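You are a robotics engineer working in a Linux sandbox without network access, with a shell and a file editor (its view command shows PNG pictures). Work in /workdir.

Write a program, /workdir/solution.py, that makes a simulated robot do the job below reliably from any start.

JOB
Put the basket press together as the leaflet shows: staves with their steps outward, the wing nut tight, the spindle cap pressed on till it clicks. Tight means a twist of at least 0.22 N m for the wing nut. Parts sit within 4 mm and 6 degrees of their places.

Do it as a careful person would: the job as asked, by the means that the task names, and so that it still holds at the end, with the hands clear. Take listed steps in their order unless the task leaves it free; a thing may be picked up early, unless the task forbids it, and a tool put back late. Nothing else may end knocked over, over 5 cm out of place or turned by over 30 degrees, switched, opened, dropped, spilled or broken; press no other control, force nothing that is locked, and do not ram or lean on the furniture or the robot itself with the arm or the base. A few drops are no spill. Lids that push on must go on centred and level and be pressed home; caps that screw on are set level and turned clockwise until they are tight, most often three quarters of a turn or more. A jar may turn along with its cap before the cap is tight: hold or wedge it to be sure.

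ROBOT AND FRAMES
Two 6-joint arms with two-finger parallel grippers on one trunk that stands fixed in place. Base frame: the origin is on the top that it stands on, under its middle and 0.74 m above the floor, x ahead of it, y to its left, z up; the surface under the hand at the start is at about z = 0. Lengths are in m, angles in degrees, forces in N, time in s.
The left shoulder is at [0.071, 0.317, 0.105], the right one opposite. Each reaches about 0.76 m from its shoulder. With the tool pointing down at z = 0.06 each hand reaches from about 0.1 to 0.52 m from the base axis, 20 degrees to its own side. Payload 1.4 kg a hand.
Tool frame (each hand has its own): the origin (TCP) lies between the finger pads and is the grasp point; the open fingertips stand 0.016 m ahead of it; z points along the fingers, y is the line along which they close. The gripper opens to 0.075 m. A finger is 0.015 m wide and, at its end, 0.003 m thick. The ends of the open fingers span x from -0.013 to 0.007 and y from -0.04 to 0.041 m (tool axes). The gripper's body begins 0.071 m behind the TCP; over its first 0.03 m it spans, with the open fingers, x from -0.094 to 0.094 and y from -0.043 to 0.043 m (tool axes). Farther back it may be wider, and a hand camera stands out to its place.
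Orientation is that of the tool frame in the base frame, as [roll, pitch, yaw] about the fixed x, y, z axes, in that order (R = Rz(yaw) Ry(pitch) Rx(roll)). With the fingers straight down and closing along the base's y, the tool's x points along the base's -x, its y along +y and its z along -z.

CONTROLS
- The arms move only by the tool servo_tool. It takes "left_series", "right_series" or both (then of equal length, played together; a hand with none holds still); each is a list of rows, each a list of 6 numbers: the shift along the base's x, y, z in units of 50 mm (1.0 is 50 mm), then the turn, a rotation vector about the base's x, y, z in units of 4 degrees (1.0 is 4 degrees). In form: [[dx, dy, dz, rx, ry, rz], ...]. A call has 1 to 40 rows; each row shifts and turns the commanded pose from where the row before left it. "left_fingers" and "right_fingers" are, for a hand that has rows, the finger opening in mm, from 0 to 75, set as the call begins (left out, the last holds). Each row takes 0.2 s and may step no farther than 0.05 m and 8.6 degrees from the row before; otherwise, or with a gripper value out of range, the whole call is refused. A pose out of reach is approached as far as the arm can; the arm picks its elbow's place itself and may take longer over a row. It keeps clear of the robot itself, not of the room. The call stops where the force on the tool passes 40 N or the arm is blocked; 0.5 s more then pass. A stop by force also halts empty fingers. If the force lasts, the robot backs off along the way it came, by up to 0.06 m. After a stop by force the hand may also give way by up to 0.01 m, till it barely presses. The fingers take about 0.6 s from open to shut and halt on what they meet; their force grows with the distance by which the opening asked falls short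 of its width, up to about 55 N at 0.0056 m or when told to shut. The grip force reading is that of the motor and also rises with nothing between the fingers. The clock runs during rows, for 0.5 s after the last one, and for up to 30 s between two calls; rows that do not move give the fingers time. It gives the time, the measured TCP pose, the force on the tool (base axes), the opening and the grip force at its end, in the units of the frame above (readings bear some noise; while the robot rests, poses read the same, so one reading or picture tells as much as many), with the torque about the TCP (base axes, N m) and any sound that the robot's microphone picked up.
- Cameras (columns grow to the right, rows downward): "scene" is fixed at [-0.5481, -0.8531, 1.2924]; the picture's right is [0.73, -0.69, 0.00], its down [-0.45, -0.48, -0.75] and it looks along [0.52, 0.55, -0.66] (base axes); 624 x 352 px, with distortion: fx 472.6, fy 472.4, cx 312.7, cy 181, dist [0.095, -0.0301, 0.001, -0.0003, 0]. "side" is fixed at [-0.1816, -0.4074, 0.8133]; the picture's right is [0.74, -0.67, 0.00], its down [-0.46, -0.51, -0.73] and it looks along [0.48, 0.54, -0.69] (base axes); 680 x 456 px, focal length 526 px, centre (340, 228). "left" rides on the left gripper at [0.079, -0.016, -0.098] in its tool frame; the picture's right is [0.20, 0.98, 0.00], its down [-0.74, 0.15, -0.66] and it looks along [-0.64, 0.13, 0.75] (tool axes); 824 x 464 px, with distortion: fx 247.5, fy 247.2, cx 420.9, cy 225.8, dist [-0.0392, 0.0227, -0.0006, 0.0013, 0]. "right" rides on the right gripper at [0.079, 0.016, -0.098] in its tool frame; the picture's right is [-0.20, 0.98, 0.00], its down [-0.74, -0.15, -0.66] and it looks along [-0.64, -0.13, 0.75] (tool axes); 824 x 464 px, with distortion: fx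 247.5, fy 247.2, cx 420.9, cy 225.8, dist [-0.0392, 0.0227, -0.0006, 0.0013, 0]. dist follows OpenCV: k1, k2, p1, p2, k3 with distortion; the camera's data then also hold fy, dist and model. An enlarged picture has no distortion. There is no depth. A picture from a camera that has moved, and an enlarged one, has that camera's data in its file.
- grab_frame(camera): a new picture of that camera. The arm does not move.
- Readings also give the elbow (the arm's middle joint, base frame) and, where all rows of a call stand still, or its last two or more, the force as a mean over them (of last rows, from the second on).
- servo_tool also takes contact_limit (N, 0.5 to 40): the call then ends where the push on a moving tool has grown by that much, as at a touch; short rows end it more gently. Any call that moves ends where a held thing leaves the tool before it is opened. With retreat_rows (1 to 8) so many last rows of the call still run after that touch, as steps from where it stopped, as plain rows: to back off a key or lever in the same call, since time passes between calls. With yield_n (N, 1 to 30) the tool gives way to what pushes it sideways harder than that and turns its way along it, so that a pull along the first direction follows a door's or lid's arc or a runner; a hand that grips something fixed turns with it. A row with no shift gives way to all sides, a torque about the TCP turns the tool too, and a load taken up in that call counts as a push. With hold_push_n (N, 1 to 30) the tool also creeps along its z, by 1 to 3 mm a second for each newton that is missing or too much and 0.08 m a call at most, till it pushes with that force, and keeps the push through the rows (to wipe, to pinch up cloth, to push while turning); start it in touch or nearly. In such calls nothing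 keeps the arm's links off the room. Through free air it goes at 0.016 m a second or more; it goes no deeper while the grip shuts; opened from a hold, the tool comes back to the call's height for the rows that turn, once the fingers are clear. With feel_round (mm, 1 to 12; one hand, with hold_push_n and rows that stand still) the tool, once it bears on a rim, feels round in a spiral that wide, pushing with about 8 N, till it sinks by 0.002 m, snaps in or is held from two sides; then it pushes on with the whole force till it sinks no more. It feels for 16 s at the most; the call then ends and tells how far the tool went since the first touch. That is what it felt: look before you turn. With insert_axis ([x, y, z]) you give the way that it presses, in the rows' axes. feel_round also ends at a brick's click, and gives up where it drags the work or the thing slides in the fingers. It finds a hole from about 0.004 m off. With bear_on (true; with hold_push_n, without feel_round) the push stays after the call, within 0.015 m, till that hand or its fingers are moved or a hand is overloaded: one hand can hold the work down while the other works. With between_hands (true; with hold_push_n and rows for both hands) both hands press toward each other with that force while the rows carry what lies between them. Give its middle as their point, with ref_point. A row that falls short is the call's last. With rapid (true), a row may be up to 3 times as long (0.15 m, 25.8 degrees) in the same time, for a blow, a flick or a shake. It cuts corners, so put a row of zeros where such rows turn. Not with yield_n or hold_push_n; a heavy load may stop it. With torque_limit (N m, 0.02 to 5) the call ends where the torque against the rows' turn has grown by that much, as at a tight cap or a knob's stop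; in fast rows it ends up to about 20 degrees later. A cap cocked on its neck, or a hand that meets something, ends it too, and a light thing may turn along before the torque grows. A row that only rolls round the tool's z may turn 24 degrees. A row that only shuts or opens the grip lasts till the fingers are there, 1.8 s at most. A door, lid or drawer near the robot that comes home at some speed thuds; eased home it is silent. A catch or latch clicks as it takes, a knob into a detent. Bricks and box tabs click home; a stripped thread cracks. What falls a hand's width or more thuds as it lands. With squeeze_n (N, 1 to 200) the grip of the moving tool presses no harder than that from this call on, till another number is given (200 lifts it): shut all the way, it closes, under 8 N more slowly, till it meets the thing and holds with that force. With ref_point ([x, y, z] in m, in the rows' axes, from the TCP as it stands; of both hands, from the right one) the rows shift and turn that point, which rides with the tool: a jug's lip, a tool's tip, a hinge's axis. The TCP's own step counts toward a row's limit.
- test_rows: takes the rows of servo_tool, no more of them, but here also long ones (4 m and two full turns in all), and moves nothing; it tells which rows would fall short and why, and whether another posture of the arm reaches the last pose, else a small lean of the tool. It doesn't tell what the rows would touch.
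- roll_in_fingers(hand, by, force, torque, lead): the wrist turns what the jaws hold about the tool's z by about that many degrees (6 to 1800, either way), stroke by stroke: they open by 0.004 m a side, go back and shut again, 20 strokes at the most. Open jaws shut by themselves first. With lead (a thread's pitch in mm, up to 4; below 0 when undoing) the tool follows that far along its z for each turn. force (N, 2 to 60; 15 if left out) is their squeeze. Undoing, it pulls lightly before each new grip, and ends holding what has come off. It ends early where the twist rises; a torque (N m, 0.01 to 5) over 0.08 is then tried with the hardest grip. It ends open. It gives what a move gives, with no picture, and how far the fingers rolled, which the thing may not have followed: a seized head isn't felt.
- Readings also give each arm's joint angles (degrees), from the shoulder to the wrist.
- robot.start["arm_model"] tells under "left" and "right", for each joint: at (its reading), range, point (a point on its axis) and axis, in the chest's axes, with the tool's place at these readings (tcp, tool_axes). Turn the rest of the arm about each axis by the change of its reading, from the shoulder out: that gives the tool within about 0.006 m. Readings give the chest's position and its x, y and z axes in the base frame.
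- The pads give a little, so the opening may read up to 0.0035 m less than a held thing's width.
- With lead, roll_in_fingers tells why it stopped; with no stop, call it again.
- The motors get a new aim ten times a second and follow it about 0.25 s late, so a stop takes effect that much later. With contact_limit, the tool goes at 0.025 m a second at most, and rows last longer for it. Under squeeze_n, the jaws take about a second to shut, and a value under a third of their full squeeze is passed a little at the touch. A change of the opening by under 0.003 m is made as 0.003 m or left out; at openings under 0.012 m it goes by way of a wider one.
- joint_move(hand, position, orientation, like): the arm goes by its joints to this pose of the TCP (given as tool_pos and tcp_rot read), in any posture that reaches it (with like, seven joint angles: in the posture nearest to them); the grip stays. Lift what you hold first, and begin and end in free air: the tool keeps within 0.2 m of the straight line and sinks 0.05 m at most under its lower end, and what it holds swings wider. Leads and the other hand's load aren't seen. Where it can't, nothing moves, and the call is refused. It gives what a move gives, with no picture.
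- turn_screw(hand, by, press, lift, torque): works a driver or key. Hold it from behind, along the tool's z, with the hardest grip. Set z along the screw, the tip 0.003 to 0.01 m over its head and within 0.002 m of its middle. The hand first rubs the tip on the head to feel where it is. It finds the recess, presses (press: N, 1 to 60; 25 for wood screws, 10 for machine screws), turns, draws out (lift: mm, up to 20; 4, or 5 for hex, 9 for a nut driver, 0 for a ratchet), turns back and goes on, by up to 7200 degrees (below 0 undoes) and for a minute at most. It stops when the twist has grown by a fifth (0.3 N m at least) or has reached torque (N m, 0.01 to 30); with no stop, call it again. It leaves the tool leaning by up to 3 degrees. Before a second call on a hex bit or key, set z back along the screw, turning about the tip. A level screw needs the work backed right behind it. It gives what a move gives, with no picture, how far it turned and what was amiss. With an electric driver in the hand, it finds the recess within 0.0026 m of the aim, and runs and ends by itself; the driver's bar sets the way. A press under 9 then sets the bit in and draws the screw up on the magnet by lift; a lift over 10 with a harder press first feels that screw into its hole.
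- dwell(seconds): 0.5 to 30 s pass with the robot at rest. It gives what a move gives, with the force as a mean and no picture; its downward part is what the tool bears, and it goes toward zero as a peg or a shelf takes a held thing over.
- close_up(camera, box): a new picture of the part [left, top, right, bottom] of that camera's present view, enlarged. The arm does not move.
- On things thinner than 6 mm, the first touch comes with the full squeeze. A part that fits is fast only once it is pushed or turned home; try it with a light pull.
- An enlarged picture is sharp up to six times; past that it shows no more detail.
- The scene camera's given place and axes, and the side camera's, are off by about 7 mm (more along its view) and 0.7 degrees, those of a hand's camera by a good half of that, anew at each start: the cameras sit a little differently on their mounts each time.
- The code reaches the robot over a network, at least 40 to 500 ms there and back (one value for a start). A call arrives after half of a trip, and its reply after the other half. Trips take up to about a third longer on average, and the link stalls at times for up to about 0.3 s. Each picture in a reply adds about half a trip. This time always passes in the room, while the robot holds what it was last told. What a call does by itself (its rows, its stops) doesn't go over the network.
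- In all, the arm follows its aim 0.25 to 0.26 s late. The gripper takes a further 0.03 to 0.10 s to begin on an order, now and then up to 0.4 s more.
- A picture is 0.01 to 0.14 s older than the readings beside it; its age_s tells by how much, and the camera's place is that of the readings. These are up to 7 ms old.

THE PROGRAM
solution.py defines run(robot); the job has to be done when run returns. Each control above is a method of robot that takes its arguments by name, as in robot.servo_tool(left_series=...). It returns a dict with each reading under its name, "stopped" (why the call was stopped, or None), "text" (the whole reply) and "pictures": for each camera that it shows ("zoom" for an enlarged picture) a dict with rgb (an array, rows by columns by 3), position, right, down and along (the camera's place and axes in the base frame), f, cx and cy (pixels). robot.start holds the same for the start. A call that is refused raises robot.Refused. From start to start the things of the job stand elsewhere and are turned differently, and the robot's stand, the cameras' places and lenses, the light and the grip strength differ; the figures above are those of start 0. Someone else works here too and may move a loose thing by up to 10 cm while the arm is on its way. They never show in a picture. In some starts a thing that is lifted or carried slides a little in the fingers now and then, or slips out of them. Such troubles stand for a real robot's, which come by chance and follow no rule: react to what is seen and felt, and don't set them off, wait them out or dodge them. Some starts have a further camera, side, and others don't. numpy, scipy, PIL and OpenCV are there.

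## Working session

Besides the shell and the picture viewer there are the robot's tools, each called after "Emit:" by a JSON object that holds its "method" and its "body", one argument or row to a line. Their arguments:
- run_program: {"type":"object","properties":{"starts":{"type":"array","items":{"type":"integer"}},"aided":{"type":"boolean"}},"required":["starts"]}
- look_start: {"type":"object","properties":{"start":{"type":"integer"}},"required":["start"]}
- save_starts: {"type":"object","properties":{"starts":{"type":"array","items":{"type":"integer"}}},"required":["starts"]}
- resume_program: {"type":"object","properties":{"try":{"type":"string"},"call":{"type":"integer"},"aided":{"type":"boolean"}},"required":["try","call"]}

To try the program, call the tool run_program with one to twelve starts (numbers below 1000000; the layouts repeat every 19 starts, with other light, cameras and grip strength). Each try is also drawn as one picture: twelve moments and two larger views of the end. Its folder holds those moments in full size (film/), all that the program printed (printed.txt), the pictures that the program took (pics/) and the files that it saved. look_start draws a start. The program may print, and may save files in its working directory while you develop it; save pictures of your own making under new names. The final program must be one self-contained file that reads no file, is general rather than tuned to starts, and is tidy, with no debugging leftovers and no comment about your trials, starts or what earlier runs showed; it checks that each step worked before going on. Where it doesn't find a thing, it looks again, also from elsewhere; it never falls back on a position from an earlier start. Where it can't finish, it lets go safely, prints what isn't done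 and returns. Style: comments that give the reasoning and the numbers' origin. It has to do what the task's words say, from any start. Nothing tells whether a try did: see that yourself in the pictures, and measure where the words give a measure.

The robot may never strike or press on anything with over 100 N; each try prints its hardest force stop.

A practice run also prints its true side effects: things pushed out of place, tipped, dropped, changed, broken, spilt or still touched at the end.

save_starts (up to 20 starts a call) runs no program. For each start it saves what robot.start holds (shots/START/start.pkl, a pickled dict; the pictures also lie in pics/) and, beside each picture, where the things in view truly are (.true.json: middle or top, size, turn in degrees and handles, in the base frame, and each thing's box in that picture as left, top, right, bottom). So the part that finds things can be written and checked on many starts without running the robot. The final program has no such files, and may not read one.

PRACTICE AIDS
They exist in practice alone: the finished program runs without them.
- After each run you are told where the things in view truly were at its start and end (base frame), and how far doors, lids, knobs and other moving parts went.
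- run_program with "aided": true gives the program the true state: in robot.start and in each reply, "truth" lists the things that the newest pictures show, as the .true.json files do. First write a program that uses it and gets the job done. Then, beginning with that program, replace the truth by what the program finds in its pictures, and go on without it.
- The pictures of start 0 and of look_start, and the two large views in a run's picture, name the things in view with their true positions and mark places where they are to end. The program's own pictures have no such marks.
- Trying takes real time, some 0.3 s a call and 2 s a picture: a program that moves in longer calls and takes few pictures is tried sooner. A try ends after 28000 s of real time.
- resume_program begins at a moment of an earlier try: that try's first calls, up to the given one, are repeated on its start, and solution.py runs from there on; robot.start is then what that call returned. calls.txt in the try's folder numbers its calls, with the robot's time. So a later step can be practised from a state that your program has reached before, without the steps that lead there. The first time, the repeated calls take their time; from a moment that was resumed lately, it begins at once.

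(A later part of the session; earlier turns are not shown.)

```bash
cd /workdir; wc -l src/* dev/*.py; cat dev/mk.sh; cat src/0_head* src/a_geo*
```

```text
    22 src/0_head.py
   487 src/a_geo.py
   223 src/b_parts.py
   359 src/c_arm.py
   208 src/d_scene.py
   168 src/e_find.py
   234 src/e_search.py
   185 src/f_plan.py
   257 src/g_handle.py
   125 src/h_fasten.py
    94 src/i_job.py
  2362 dev/core.py
   110 dev/dbg.py
    20 dev/e1.py
    13 dev/e10.py
     5 dev/e11.py
    48 dev/e12.py
    45 dev/e13.py
    14 dev/e14.py
    73 dev/e15.py
    22 dev/e16.py
     9 dev/e17.py
    15 dev/e2.py
    20 dev/e3.py
    35 dev/e4.py
    25 dev/e5.py
    14 dev/e6.py
    14 dev/e7.py
    25 dev/e8.py
    26 dev/e9.py
    15 dev/f1.py
    17 dev/f10.py
     9 dev/f11.py
     6 dev/f12.py
    15 dev/f13.py
    32 dev/f2.py
    29 dev/f3.py
    10 dev/f4.py
    28 dev/f5.py
    18 dev/f6.py
    13 dev/f7.py
    14 dev/f8.py
    19 dev/f9.py
    29 dev/fake.py
    26 dev/g1.py
    42 dev/g2.py
   418 dev/geo.py
    18 dev/kin0.py
    30 dev/l1.py
    20 dev/lay.py
    88 dev/lib0.py
    21 dev/m1.py
    18 dev/m2.py
    14 dev/mont.py
     8 dev/n1.py
    62 dev/off.py
    27 dev/p1.py
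     9 dev/p2.py
    17 dev/p3.py
    11 dev/p4.py
     1 dev/path.py
    10 dev/q1.py
    18 dev/q2.py
    29 dev/r1.py
    30 dev/s1.py
    12 dev/s2.py
    59 dev/shapes.py
    11 dev/t1.py
    11 dev/t2.py
    34 dev/t3.py
    12 dev/t4.py
     9 dev/t5.py
    20 dev/t6.py
    17 dev/t7.py
   103 dev/tools.py
    15 dev/ws.py
    16 dev/x1.py
    17 dev/x2.py
  6764 total
#!/bin/bash
# usage: mk.sh [tail.py]  -> builds /workdir/dev/core.py (no tail) and solution.py (with tail)
cd /workdir; cat src/*.py > dev/core.py; cat dev/core.py "$@" > solution.py
"""Puts the basket press together with two arms and their hand cameras."""

import contextlib
import functools
import math

import cv2
import numpy as np
from scipy.optimize import least_squares, linear_sum_assignment
from scipy.spatial import ConvexHull
from scipy.spatial.distance import cdist
from scipy.spatial.transform import Rotation

MM = 0.001
DEG = math.pi / 180
UP = np.array([0.0, 0.0, 1.0])


class Trouble(Exception):
    """A step did not work; the text says what was seen or felt."""


# ---------------------------------------------------------------------------
# Rigid motions. A pose is a 4 x 4 matrix; lengths are in metres.
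# ---------------------------------------------------------------------------

def turn(vector):
    return cv2.Rodrigues(np.asarray(vector, float))[0]


def turn_vector(R):
    return Rotation.from_matrix(R[:3, :3]).as_rotvec()


def pose(R=None, p=(0, 0, 0)):
    T = np.eye(4)
    if R is not None:
        T[:3, :3] = R
    T[:3, 3] = p
    return T


def shift(x=0.0, y=0.0, z=0.0):
    return pose(None, (x, y, z))


def rot_x(degrees):
    return pose(turn([degrees * DEG, 0, 0]))


def rot_y(degrees):
    return pose(turn([0, degrees * DEG, 0]))


def rot_z(degrees):
    return pose(turn([0, 0, degrees * DEG]))


def inverse(T):
    return pose(T[:3, :3].T, -T[:3, :3].T @ T[:3, 3])


def apply(T, points):
    return np.asarray(points, float) @ T[:3, :3].T + T[:3, 3]


def unit(v):
    v = np.asarray(v, float)
    return v / (np.linalg.norm(v, axis=-1, keepdims=True) + 1e-12)


def yaw_of(T):
    return math.atan2(T[1, 0] - T[0, 1], T[0, 0] + T[1, 1]) / DEG


def tilt_of(T):
    return math.acos(np.clip(T[2, 2], -1, 1)) / DEG


def wrap(degrees, period=360.0):
    return (degrees + period / 2) % period - period / 2


def upright(T):
    """The same place and heading, without any tilt."""
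    return shift(*T[:3, 3]) @ rot_z(yaw_of(T))


def about(point, vector):
    """A turn about an axis through this point."""
    return shift(*point) @ pose(turn(vector)) @ shift(*-np.asarray(point))


def blend(A, B, t):
    """The pose a share t of the straight way from A to B."""
    R = turn(t * turn_vector(B[:3, :3] @ A[:3, :3].T)) @ A[:3, :3]
    return pose(R, A[:3, 3] + t * (B[:3, 3] - A[:3, 3]))


def gap(A, B):
    """Shift and turn, in the outer axes, that take pose A to pose B."""
    return np.r_[B[:3, 3] - A[:3, 3], turn_vector(B[:3, :3] @ A[:3, :3].T)]


def moved(T, step):
    """Pose T after a shift and a turn about its own origin, in the outer axes."""
    return pose(turn(step[3:]) @ T[:3, :3], T[:3, 3] + step[:3])


# ---------------------------------------------------------------------------
# Shapes: the edges a camera can see, and the solids that hide edges.
# ---------------------------------------------------------------------------

def sample_count(length):
    return max(2, int(round(length / (1.5 * MM))))


class Shape:
    """A rigid thing in its own frame. Its builders take millimetres."""

    def __init__(self):
        self.points = np.zeros((0, 3))
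        self.tangents = np.zeros((0, 3))
        self.cones = []     # (r0, z0, r1, z1) about z: outlines depend on the eye
        self.hulls = []     # convex solids, as rows [normal, offset]
        self.tubes = []     # (inner r, outer r, z0, z1) about z
        self.blocks = []    # corners around each of these solids

    def _edges(self, points, tangents):
        self.points = np.vstack([self.points, points])
        self.tangents = np.vstack([self.tangents, unit(tangents)])

    def lines(self, corners, closed=False):
        corners = np.asarray(corners, float) * MM
        for a, b in zip(corners, np.roll(corners, -1, 0) if closed else corners[1:]):
            n = sample_count(np.linalg.norm(b - a))
            t = (np.arange(n)[:, None] + 0.5) / n
            self._edges(a + t * (b - a), np.tile(b - a, (n, 1)))

    def arc(self, r, z, centre=(0, 0), span=math.pi):
        n = sample_count(2 * span * r * MM)
        a = span * ((np.arange(n) + 0.5) * 2 / n - 1)
        self._edges(np.c_[centre[0] + r * np.cos(a), centre[1] + r * np.sin(a), 0 * a + z] * MM,
                    np.c_[-np.sin(a), np.cos(a), 0 * a])

    def lathe(self, profile):
        """Rims and outlines of a turned surface, given as (r, z) pairs."""
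        for r, z in profile:
            self.arc(r, z)
        for a, b in zip(profile, profile[1:]):
            if abs(b[1] - a[1]) > 2:
                self.cones.append(np.r_[a, b] * MM)

    def tube(self, inner, outer, z0, z1):
        self.tubes.append(np.array([inner, outer, z0, z1]) * MM)
        self.blocks.append(np.array([(outer * math.cos(a), outer * math.sin(a), z) for z in (z0, z1)
                                     for a in np.arange(16) * math.pi / 8]) * MM)

    def solid(self, corners):
        corners = np.asarray(corners, float) * MM
        self.hulls.append(np.unique(ConvexHull(corners).equations.round(7), axis=0))
        self.blocks.append(corners)

    def prism(self, near, far, edges=True):
        """A convex solid between two matching outlines."""
        self.solid(np.vstack([near, far]))
        if edges:
            self.lines(near, True)
            self.lines(far, True)
            for a, b in zip(near, far):
                self.lines([a, b])

    def box(self, x, y, z, edges=True):
        ring = [(x[0], y[0]), (x[1], y[0]), (x[1], y[1]), (x[0], y[1])]
        self.prism([(*c, z[0]) for c in ring], [(*c, z[1]) for c in ring], edges)

    def add(self, other, T):
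        """Take in the straight edges and convex solids of another shape."""
        self._edges(apply(T, other.points), other.tangents @ T[:3, :3].T)
        self.hulls += [h @ inverse(T) for h in other.hulls]
        self.blocks += [apply(T, block) for block in other.blocks]

    def edges_from(self, eye):
        """Points and tangents of all edges and outlines, for an eye at this place."""
        points, tangents = [self.points], [self.tangents]
        reach, bearing = math.hypot(eye[0], eye[1]), math.atan2(eye[1], eye[0])
        for r0, z0, r1, z1 in self.cones:
            cosine = (r0 + (r1 - r0) / (z1 - z0) * (eye[2] - z0)) / max(reach, 1e-6)
            n = sample_count(abs(z1 - z0))
            t = (np.arange(n)[:, None] + 0.5) / n
            for side in (-1, 1) if abs(cosine) < 1 else ():
                a = bearing + side * math.acos(cosine)
                low = np.array([r0 * math.cos(a), r0 * math.sin(a), z0])
                high = np.array([r1 * math.cos(a), r1 * math.sin(a), z1])
                points.append(low + t * (high - low))
                tangents.append(np.tile(unit(high - low), (n, 1)))
        return np.vstack(points), np.vstack(tangents)

    def hides(self, eye, points, skin=0.08 * MM):
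        """Which points lie behind a solid of this shape, shrunk by skin."""
        hidden = np.zeros(len(points), bool)
        rays = eye - points
        with np.errstate(divide="ignore", invalid="ignore"):
            for hull in self.hulls:
                out = points @ hull[:, :3].T + hull[:, 3] + skin
                rate = rays @ hull[:, :3].T
                t = -out / rate
                enter = np.where(rate < 0, t, 0).max(1)
                leave = np.where(rate >= 0, t, 1).min(1)
                hidden |= np.maximum(enter, 0) < np.minimum(leave, 1)
            a = (rays[:, :2] ** 2).sum(1) + 1e-12
            b = (rays[:, :2] * points[:, :2]).sum(1) / a
            c = (points[:, :2] ** 2).sum(1)
            for inner, outer, z0, z1 in self.tubes:
                ta = (z0 + skin - points[:, 2]) / rays[:, 2]
                tb = (z1 - skin - points[:, 2]) / rays[:, 2]
                half = np.sqrt(b * b - (c - (outer - skin) ** 2) / a)
                enter = np.maximum(np.maximum(np.minimum(ta, tb), -b - half), 0)
                leave = np.minimum(np.minimum(np.maximum(ta, tb), -b + half), 1)
                half = np.sqrt(b * b - (c - (inner + skin) ** 2) / a)
                in_bore = (inner > 0) & (enter >= -b - half) & (leave <= -b + half)
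                hidden |= (enter < leave) & ~in_bore
        return hidden

    def distance(self, points):
        """How far points are from the solids; never more than the truth, below 0 inside."""
        least = np.full(len(points), np.inf)
        for hull in self.hulls:
            least = np.minimum(least, (hull[:, :3] @ points.T + hull[:, 3:]).max(0))
        r, z = np.hypot(points[:, 0], points[:, 1]), points[:, 2]
        for inner, outer, z0, z1 in self.tubes:
            across = np.maximum(inner - r if inner else -1, r - outer)
            along = np.maximum(z0 - z, z - z1)
            least = np.minimum(least, np.where(np.minimum(across, along) > 0,
                                               np.hypot(across, along), np.maximum(across, along)))
        return least


# ---------------------------------------------------------------------------
# Fitting shapes to the edges in pictures.
# ---------------------------------------------------------------------------

class Link:
    """A pose that a fit may change, with how well it is known beforehand.

    The spread is (x, y, z in mm, then turns about x, y, z in degrees) in the
    link's own axes. A link without a spread stays as it is.
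    """

    def __init__(self, T, spread=None):
        self.T = T.copy()
        self.prior = T.copy()
        self.weight = None
        if spread is not None:
            self.weight = np.diag((np.array(spread) * ([MM] * 3 + [DEG] * 3)) ** -2.0)

    def offset(self):
        D = inverse(self.prior) @ self.T
        return np.r_[D[:3, 3], turn_vector(D)]


def chain_pose(chain):
    T = np.eye(4)
    for link in chain:
        T = T @ link.T
    return T


class Item:
    """A shape placed by a chain of links. One that is not fitted only hides others."""

    def __init__(self, shape, *chain, fitted=True, margin=0.0):
        self.shape, self.chain, self.fitted, self.margin = shape, chain, fitted, margin


class View:
    """A picture, the chain of links that places its camera, and what it shows."""

    def __init__(self, picture, chain, items=()):
        self.picture, self.chain, self.items = picture, chain, list(items)
        self.size = np.array(picture["rgb"].shape[1::-1])
        self.f = picture["f"]
        # On a log scale a dark edge in the shade counts as much as a lit one.
        self.image = np.log(cv2.GaussianBlur(picture["rgb"].astype(np.float32), (0, 0), 0.8) + 25)

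    def pixels(self, local):
        """Pixels of points given in the camera's axes."""
        p = self.picture
        depth = np.maximum(local[:, 2], 1e-3)
        x, y = np.clip(local[:, 0] / depth, -3, 3), np.clip(local[:, 1] / depth, -3, 3)
        if "dist" in p:
            k1, k2, p1, p2, k3 = p["dist"]
            r2 = x * x + y * y
            g = np.maximum(1 + r2 * (k1 + r2 * (k2 + r2 * k3)), 0.7)
            x, y = (x * g + 2 * p1 * x * y + p2 * (r2 + 2 * x * x),
                    y * g + 2 * p2 * x * y + p1 * (r2 + 2 * y * y))
        # Arrays count from the first pixel's middle, the camera data from its corner.
        return np.c_[p["cx"] + p["f"] * x, p["cy"] + p.get("fy", p["f"]) * y] - 0.5

    def project(self, points):
        return self.pixels(apply(inverse(chain_pose(self.chain)), np.atleast_2d(points)))

    def scale(self, point):
        """Pixels to the millimetre at this point."""
        return self.f * MM / apply(inverse(chain_pose(self.chain)), point)[2]

    def traces(self):
        """For each fitted item, the stretches of its edges that this picture shows."""
        camera = chain_pose(self.chain)
        placed = [(item, chain_pose(item.chain)) for item in self.items]
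        found = []
        for item, T in placed:
            if not item.fitted:
                continue
            points, tangents = item.shape.edges_from(apply(inverse(T), camera[:3, 3]))
            to_camera = inverse(camera) @ T
            local = apply(to_camera, points)
            at = self.pixels(local)
            along = self.pixels(local + 1.5 * MM * tangents @ to_camera[:3, :3].T) - at
            length = np.linalg.norm(along, axis=1)
            # Edges seen end on have no direction in the picture.
            keep = (local[:, 2] > 0.02) & (length > 0.35 * MM * self.f / local[:, 2])
            keep &= ((at > 3) & (at < self.size - 4)).all(1)
            index = np.flatnonzero(keep)
            for other, U in placed:
                if len(index):
                    skin = 0.08 * MM if other is item else 0.08 * MM - other.margin
                    inside = inverse(U)
                    index = index[~other.shape.hides(apply(inside, camera[:3, 3]),
                                                     apply(inside @ T, points[index]), skin)]
            if len(index):
                found.append(Trace(self, item, points[index], at[index], along[index]))
        return found


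class Trace:
    """Sample points on one item's edges in one view, with the picture's edges near them."""

    def __init__(self, view, item, points, at, along):
        self.view, self.item, self.points, self.at = view, item, points, at
        self.length = np.linalg.norm(along, axis=1)
        self.along = unit(along)
        self.normal = self.along[:, ::-1] * [-1, 1]

    def search(self, radius):
        """Find the edges within radius pixels across each sample."""
        steps = np.arange(-radius - 2, radius + 3, dtype=np.float32)
        line = self.at[:, None] + steps[None, :, None] * self.normal[:, None]
        profile = 0
        for t in (-2, -1, 0, 1, 2):
            grid = line + (t * np.clip(self.length / 4, 0.5, 1.5))[:, None, None] * self.along[:, None]
            profile = profile + cv2.remap(self.view.image, grid.astype(np.float32), None,
                                          cv2.INTER_LINEAR, borderMode=cv2.BORDER_REPLICATE)
        slope = np.sqrt((((profile[:, 2:] - profile[:, :-2]) / 10) ** 2).mean(2))
        before, here, after = slope[:, :-2], slope[:, 1:-1], slope[:, 2:]
        peak = (here > before) & (here >= after)
        # Grain gives slopes up to about 0.008 a pixel; from 0.04 on an edge is plain.
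        over = np.maximum(here - 0.008, 0)
        strength = np.where(peak, over / (over + 0.03), 0)
        place = steps[2:-2] + 0.5 * (before - after) / np.minimum(before - 2 * here + after, -1e-9)
        best = np.argsort(-strength, axis=1)[:, :6]
        self.strength = np.take_along_axis(strength, best, 1)
        self.place = np.take_along_axis(np.where(peak, place, 0), best, 1)

    def match(self, sigma):
        """Each sample's distance to its likely edge (pixels) and the trust in it."""
        camera = chain_pose(self.view.chain)
        self.world = apply(chain_pose(self.item.chain), self.points)
        self.local = apply(inverse(camera), self.world)
        now = ((self.view.pixels(self.local) - self.at) * self.normal).sum(1)
        away = self.place - now[:, None]
        share = self.strength * np.exp(-0.5 * (away / sigma) ** 2)
        total = share.sum(1)
        self.support = share.max(1)
        return (share * away).sum(1) / (total + 1e-9), total / (total + 0.15)

    def gradient(self):
        """Pixels across each edge for a metre's move of its point, in the outer axes."""
        x, y, z = self.local.T
        g = np.c_[self.normal, -(self.normal[:, 0] * x + self.normal[:, 1] * y) / z]
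        return (g * (self.view.f / z)[:, None]) @ chain_pose(self.view.chain)[:3, :3].T

    def rows(self, slots):
        """The same for the steps of all free links."""
        g = self.gradient()
        J = np.zeros((len(g), 6 * len(slots)))
        for chain, sign in ((self.item.chain, 1), (self.view.chain, -1)):
            T = np.eye(4)
            for link in chain:
                T = T @ link.T
                if link in slots:
                    k = 6 * slots[link]
                    J[:, k:k + 3] += sign * g @ T[:3, :3]
                    J[:, k + 3:k + 6] += sign * np.cross(self.world - T[:3, 3], g) @ T[:3, :3]
        return J

    def scale(self):
        """Pixels to the millimetre."""
        depth = np.median(apply(inverse(chain_pose(self.view.chain)) @ chain_pose(self.item.chain),
                                self.points)[:, 2])
        return self.view.f * MM / depth


class Fit:
    """Moves the free links until the shapes' edges lie on the pictures' edges.

    The search narrows through the given widths (mm on the thing itself).
    """

    def __init__(self, views, widths=(2.0, 1.0, 0.5, 0.25)):
        self.slots = {}
        for view in views:
            for link in [*view.chain, *(k for item in view.items for k in item.chain)]:
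                if link.weight is not None:
                    self.slots.setdefault(link, len(self.slots))
        for width in widths:
            self.traces = [trace for view in views for trace in view.traces()]
            for trace in self.traces:
                trace.px_per_mm = trace.scale()
                trace.sigma = float(np.clip(width * trace.px_per_mm, 0.6, 20))
                trace.search(int(3 * trace.sigma + 2))
            for _ in range(4 if self.slots else 0):
                self.step()
        for trace in self.traces:
            trace.match(max(0.8, 0.3 * trace.px_per_mm))

    def step(self):
        n = 6 * len(self.slots)
        H, b = np.zeros((n, n)), np.zeros(n)
        for link, k in self.slots.items():
            H[6 * k:6 * k + 6, 6 * k:6 * k + 6] = link.weight
            b[6 * k:6 * k + 6] = -link.weight @ link.offset()
        for trace in self.traces:
            away, trust = trace.match(trace.sigma)
            # Neighbouring samples share their errors: some 20 pixels make one measurement.
            w = trust * np.minimum(trace.length, 5) / 20 / trace.sigma ** 2
            J = trace.rows(self.slots)
            H += J.T @ (J * w[:, None])
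            b += J.T @ (w * away)
        self.covariance = np.linalg.inv(H)
        change = self.covariance @ b
        for link, k in self.slots.items():
            link.T = link.T @ pose(turn(change[6 * k + 3:6 * k + 6]), change[6 * k:6 * k + 3])

    def seen(self, *items):
        """Millimetres of edge in view, of these items or of all."""
        return 1.5 * sum(len(t.points) for t in self.traces if not items or t.item in items)

    def score(self, *items):
        """How well edges in view lie on picture edges: 0 not at all, near 1 everywhere."""
        support = [t.support for t in self.traces if not items or t.item in items]
        return float(np.concatenate(support).mean()) if support else 0.0

    def spread(self, link):
        k = 6 * self.slots[link]
        return np.sqrt(np.diag(self.covariance)[k:k + 6]) / ([MM] * 3 + [DEG] * 3)


def best_fit(views, link, starts, widths=(2, 1, 0.5, 0.25)):
    """Fit from several starting poses of one link, and keep the best."""
    links = {k for view in views for k in [*view.chain, *(k for item in view.items for k in item.chain)]}
    before, best = {k: k.T for k in links}, None
    for start in starts or [link.T]:
        for k in links:
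            k.T = before[k]
        link.T = start
        fit = Fit(views, widths)
        if best is None or fit.score() > best.score():
            best, after = fit, {k: k.T for k in links}
    for k in links:
        k.T = after[k]
    return best


def edge_maps(view, blur):
    """How much of an edge there is at each pixel, for eight directions of its normal."""
    gx, gy = (cv2.Sobel(view.image, cv2.CV_32F, *order) / 8 for order in ((1, 0), (0, 1)))
    maps = []
    for angle in np.arange(8) * math.pi / 8:
        c, s = math.cos(angle), math.sin(angle)
        across, along = (np.sqrt((g ** 2).mean(2)) for g in (gx * c + gy * s, gy * c - gx * s))
        over = np.maximum(across - 2 * along - 0.005, 0)
        maps.append(cv2.GaussianBlur(cv2.dilate(over / (over + 0.03), np.ones((2, 2))), (0, 0), blur))
    return np.array(maps)


def sweep(view, maps, shape, T, offsets, free=None):
    """How well a shape's edges meet the picture's, at pose T shifted by each offset.

    For a wide search, free marks the pixels that count; else what is in view at T counts.
    """
    camera = chain_pose(view.chain)
    eye = apply(inverse(T), camera[:3, 3])
    points, tangents = shape.edges_from(eye)
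    pick = np.random.default_rng(0).permutation(len(points))[:500]
    pick = pick[~shape.hides(eye, points[pick])]
    for item in view.items if free is None else ():
        if not item.fitted:
            inside = inverse(chain_pose(item.chain))
            pick = pick[~item.shape.hides(apply(inside, camera[:3, 3]), apply(inside @ T, points[pick]))]
    pick = pick[:140]
    local = apply(inverse(camera) @ T, points[pick])
    along = view.pixels(local + MM * tangents[pick] @ (inverse(camera) @ T)[:3, :3].T) - view.pixels(local)
    direction = np.round(np.arctan2(along[:, 0], -along[:, 1]) * 8 / math.pi).astype(int) % 8
    shifted = (local + (offsets @ camera[:3, :3])[:, None]).astype(np.float32)
    at = np.round(view.pixels(shifted.reshape(-1, 3))).reshape(len(offsets), len(pick), 2)
    u, v = np.clip(at, 0, view.size - 1).astype(int).transpose(2, 0, 1)
    counts = (u == at[..., 0]) & (v == at[..., 1]) & (True if free is None else free[v, u])
    return (maps[direction, v, u] * counts).sum(1) / np.maximum(counts.sum(1), 0.7 * len(pick) + 1)
```

```bash
cd /workdir; cat src/b_parts*
```

```text
# ---------------------------------------------------------------------------
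# The kit and the hand. All sizes are in millimetres, measured in close-ups.
# Each part stands on z = 0 of its own frame, the way up that the leaflet shows.
# ---------------------------------------------------------------------------

DISH_FLOOR = 36.0
SOCKET_CIRCLE = 47.5
SOCKET_TOP = 52.0
THREAD_TOP = 166.0
SPINDLE_TOP = 190.0


def rectangle(x, y, z):
    return np.array([(x, y, z), (-x, y, z), (-x, -y, z), (x, -y, z)])


def dish_shape(sockets=8):
    """The dish with its spindle and sockets."""
    press = Shape()
    press.lathe([(90, 35.2), (90, 50), (85.8, 50)])
    press.arc(85.8, DISH_FLOOR)
    press.tube(85.8, 90, 35.2, 50)
    press.tube(0, 90, 35.2, DISH_FLOOR)
    socket = Shape()
    socket.box((-7.25, 7.25), (-14.35, 14.35), (DISH_FLOOR, SOCKET_TOP))
    socket.lines(rectangle(3.95, 11.05, SOCKET_TOP), True)
    for k in range(sockets):
        press.add(socket, rot_z(45 * k) @ shift(SOCKET_CIRCLE * MM))
    for r, z0, z1 in ((6, DISH_FLOOR, THREAD_TOP), (4.5, THREAD_TOP, SPINDLE_TOP - 1)):
        press.cones.append(np.array([r, z0, r, z1]) * MM)
        press.tube(0, r, z0, z1)
    press.arc(3.5, SPINDLE_TOP)
    return press


def feet_shape():
    """The three feet, and the spout, which points along -x."""
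    feet, foot = Shape(), Shape()
    for z in (0, 4.7):
        foot.lines([(92, 10.9, z), (111, 10.9, z), (111, -10.9, z), (92, -10.9, z)])
    foot.box((60, 111), (-10.9, 10.9), (0, 4.7), False)
    foot.box((60, 88), (-10.9, 10.9), (0, 35), False)
    for k in range(3):
        feet.add(foot, rot_z(120 * k))
    feet.box((-112, -88), (-8, 8), (15, 44), False)
    return feet


def press_shape():
    press = dish_shape()
    press.add(feet_shape(), np.eye(4))
    return press


def plate_shape(r, thickness, hub, height, mouth):
    plate = Shape()
    plate.lathe([(r, 0), (r, thickness)])
    plate.lathe([(hub, thickness), (hub, height), (mouth, height)])
    plate.tube(6.7, r, 0, thickness)
    plate.tube(6.7, hub, 0, height)
    return plate


def hoop_shape(inner, outer, reach):
    """A band with a lug at either end of its x axis."""
    hoop, lug = Shape(), Shape()
    hoop.lathe([(outer, 0), (outer, 13.8), (inner, 13.8)])
    hoop.arc(inner, 0)
    hoop.tube(inner, outer, 0, 13.8)
    for z in (0, 13.8):
        lug.lines([(outer, 4.9, z), (reach, 4.9, z), (reach, -4.9, z), (outer, -4.9, z)])
    for y in (-4.9, 4.9):
        lug.lines([(reach, y, 0), (reach, y, 13.8)])
    lug.box((outer - 1, reach), (-4.9, 4.9), (0, 13.8), False)
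    for yaw in (0, 180):
        hoop.add(lug, rot_z(yaw))
    return hoop


def ring_shape(r, height, bore):
    ring = Shape()
    ring.lathe([(r, 0), (r, height), (bore, height)])
    ring.tube(bore, r, 0, height)
    return ring


def nut_shape():
    """The wings lie along x."""
    nut, wing = ring_shape(12.5, 15.8, 6.5), Shape()
    outline = [(11.4, 1), (28, 8.3), (28.6, 24.2), (16.6, 24), (11.1, 15.8)]
    wing.prism(*([(x, y, z) for x, z in outline] for y in (-3.4, 3.4)))
    for yaw in (0, 180):
        nut.add(wing, rot_z(yaw))
    return nut


def cap_shape():
    cap = Shape()
    cap.lathe([(9, 0), (9, 15.7), (6, 21)])
    cap.tube(0, 9, 0, 15.7)
    cap.tube(0, 6, 0, 21)
    return cap


def stave_shape():
    """The origin is under the tenon; the steps face +x and curve about the spindle."""
    stave, half, back = Shape(), 15.5, 43.5 - SOCKET_CIRCLE
    profile = [(49, 95), (52.1, 89), (52.1, 68), (55.1, 68), (56.5, 66.3), (56.5, 32), (60, 32), (60, 16.4)]

    def front(r, y, z):
        return math.sqrt(r * r - y * y) - SOCKET_CIRCLE, y, z

    for r, z in profile:
        stave.arc(r, z, (-SOCKET_CIRCLE, 0), math.asin(half / r))
    for y in (-half, half):
        stave.lines([(back, y, 16.4), (back, y, 95)] + [front(r, y, z) for r, z in profile], True)
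    for z in (16.4, 95):
        stave.lines([(back, -half, z), (back, half, z)])
    for step in (profile[:2], profile[3:5], profile[6:7]):
        levels = step + [(step[-1][0], 16.4)]
        stave.solid([front(r, y, z) for r, z in levels for y in np.linspace(-half, half, 5)]
                    + [(back, y, z) for _, z in levels for y in (-half, half)])
    stave.box((-4, 4), (-11, 11), (1.4, 16.4))
    stave.solid([(x, y, z) for z, inset in ((0, 1.5), (1.4, 0)) for x in (inset - 4, 4 - inset)
                 for y in (inset - 11, 11 - inset)])
    return stave


# The staves come in two rows in their rack, steps outward, leaning that way as far as the slots let them.
SLOTS = np.array([rot_z(side) @ shift(33.1 * MM, y * MM, 6 * MM) @ rot_y(1.2)
                  for side in (90, -90) for y in (-93, -31, 31, 93)])


def rack_shape(slots=()):
    """The rack, with staves in these slots."""
    rack = Shape()
    rack.box((-115, 115), (-52, 52), (0, 20))
    for slot in slots:
        rack.add(stave_shape(), slot)
    for slot in () if len(slots) else SLOTS:
        rack.lines(apply(upright(slot), rectangle(4.25, 11.65, 14) * MM) / MM, True)
    return rack


# The leaflet is an A3 card that faces -x and leans back by 30 degrees. Its title and drawings,
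# as ovals: the middle across and up the card, the half width and height, and how dark they are.
DRAWINGS = [(97, 288, 106, 9, 0.6), (150, 221, 33, 21, 1), (52, 209, 46, 24, 0.5), (-55, 222, 22, 27, 0.6),
            (-155, 220, 23, 22, 0.5), (150, 131, 24, 27, 0.6), (47, 129, 23, 24, 0.45), (-50, 111, 35, 14, 0.35),
            (-52, 139, 11, 11, 0.7), (-153, 141, 15, 11, 1), (-155, 106, 32, 12, 0.3), (152, 18, 20, 12, 0.4),
            (20, 45, 28, 32, 1), (-129, 47, 27, 29, 1)]


def leaflet_shape():
    """The card and its prop, with 5 mm to spare."""
    leaflet = Shape()
    leaflet.prism(*([(-5, y, 0), (148, y, 266), (170, y, 0)] for y in (-216, 216)), False)
    return leaflet


# Sections through a finger with the grip shut: z, inner y, outer y, and the x of its rear edge.
# The pad toes in by 3.4 degrees; the front edge, turned to the camera, runs straight at x = 5.5.
BLADE = [(15, -0.4, 2.8, -7.5), (-11.7, 1.2, 7.7, -30), (-35, 2.6, 17, -54), (-50, 3.5, 24, -91),
         (-66, 3.5, 24, -91)]


def finger_shape(side):
    finger = Shape()
    mirror = np.array([1, side, 1])
    finger.lines(mirror * [(5.4, 3.16, -45), (5.46, -0.37, 14.5), (5.46, 2.8, 14.5),
                           (5.33, 7.65, -11.7), (5.8, 20, -42)])
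    for pair in zip(BLADE, BLADE[1:]):
        finger.solid([mirror * (x, y, z) for z, inner, outer, rear in pair
                      for x in (5.4, rear) for y in (inner, outer)])
    return finger


def palm_shape():
    palm = Shape()
    palm.box((-91, 6), (-41, 41), (-86, -61), False)
    palm.box((-70, -12), (-29, 29), (-165, -86), False)
    return palm


FINGERS = {side: finger_shape(side) for side in (-1, 1)}
PALM = palm_shape()


def patch(corners, spacing):
    """Points spread over a four-sided patch, from millimetres to metres."""
    a, b, c, d = np.asarray(corners, float)
    u, v = (np.linspace(0, 1, 2 + int(max(np.linalg.norm(p - q), np.linalg.norm(r - s)) / spacing))
            for p, q, r, s in ((a, b, d, c), (a, d, b, c)))
    u, v = (k.reshape(-1, 1) for k in np.meshgrid(u, v))
    return ((1 - v) * (a + u * (b - a)) + v * (d + u * (c - d))) * MM


def bunches(points, size=24):
    """Points split into close-lying bunches of equal size."""
    if len(points) <= size:
        return [np.resize(points, (size, 3))]
    points = points[np.argsort(points[:, np.ptp(points, axis=0).argmax()])]
    return bunches(points[:len(points) // 2], size) + bunches(points[len(points) // 2:], size)


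@functools.cache
def hand_skin(opening, camera_side):
    """Bunches of points on the hand, in the tool frame, to keep it off things. The opening is in mm."""
    points = []
    for side in (-1, 1):
        for (z0, in0, out0, rear0), (z1, in1, out1, rear1), spacing in zip(BLADE, BLADE[1:], (7, 11, 16, 24)):
            for y0, y1 in ((in0, in1), (out0, out1)):
                face = np.array([(6, y0, z0), (rear0, y0, z0), (rear1, y1, z1), (6, y1, z1)])
                points.append(patch((face + [0, opening / 2, 0]) * [1, side, 1], spacing))
    for z, spacing in ((-61, 11), (-86, 30)):
        points.append(patch([(6, -41, z), (-91, -41, z), (-91, 41, z), (6, 41, z)], spacing))
    # The camera's housing and the strut that carries it.
    y0, y1 = camera_side * 16 - 15, camera_side * 16 + 15
    outline = [(-10, -112), (70, -104), (88, -90), (102, -107), (85, -123)]
    for (x0, z0), (x1, z1) in zip(outline, outline[1:]):
        points.append(patch([(x0, y0, z0), (x1, y0, z1), (x1, y1, z1), (x0, y1, z0)], 12))
    return np.array(bunches(np.unique(np.vstack(points).round(5), axis=0)))
```

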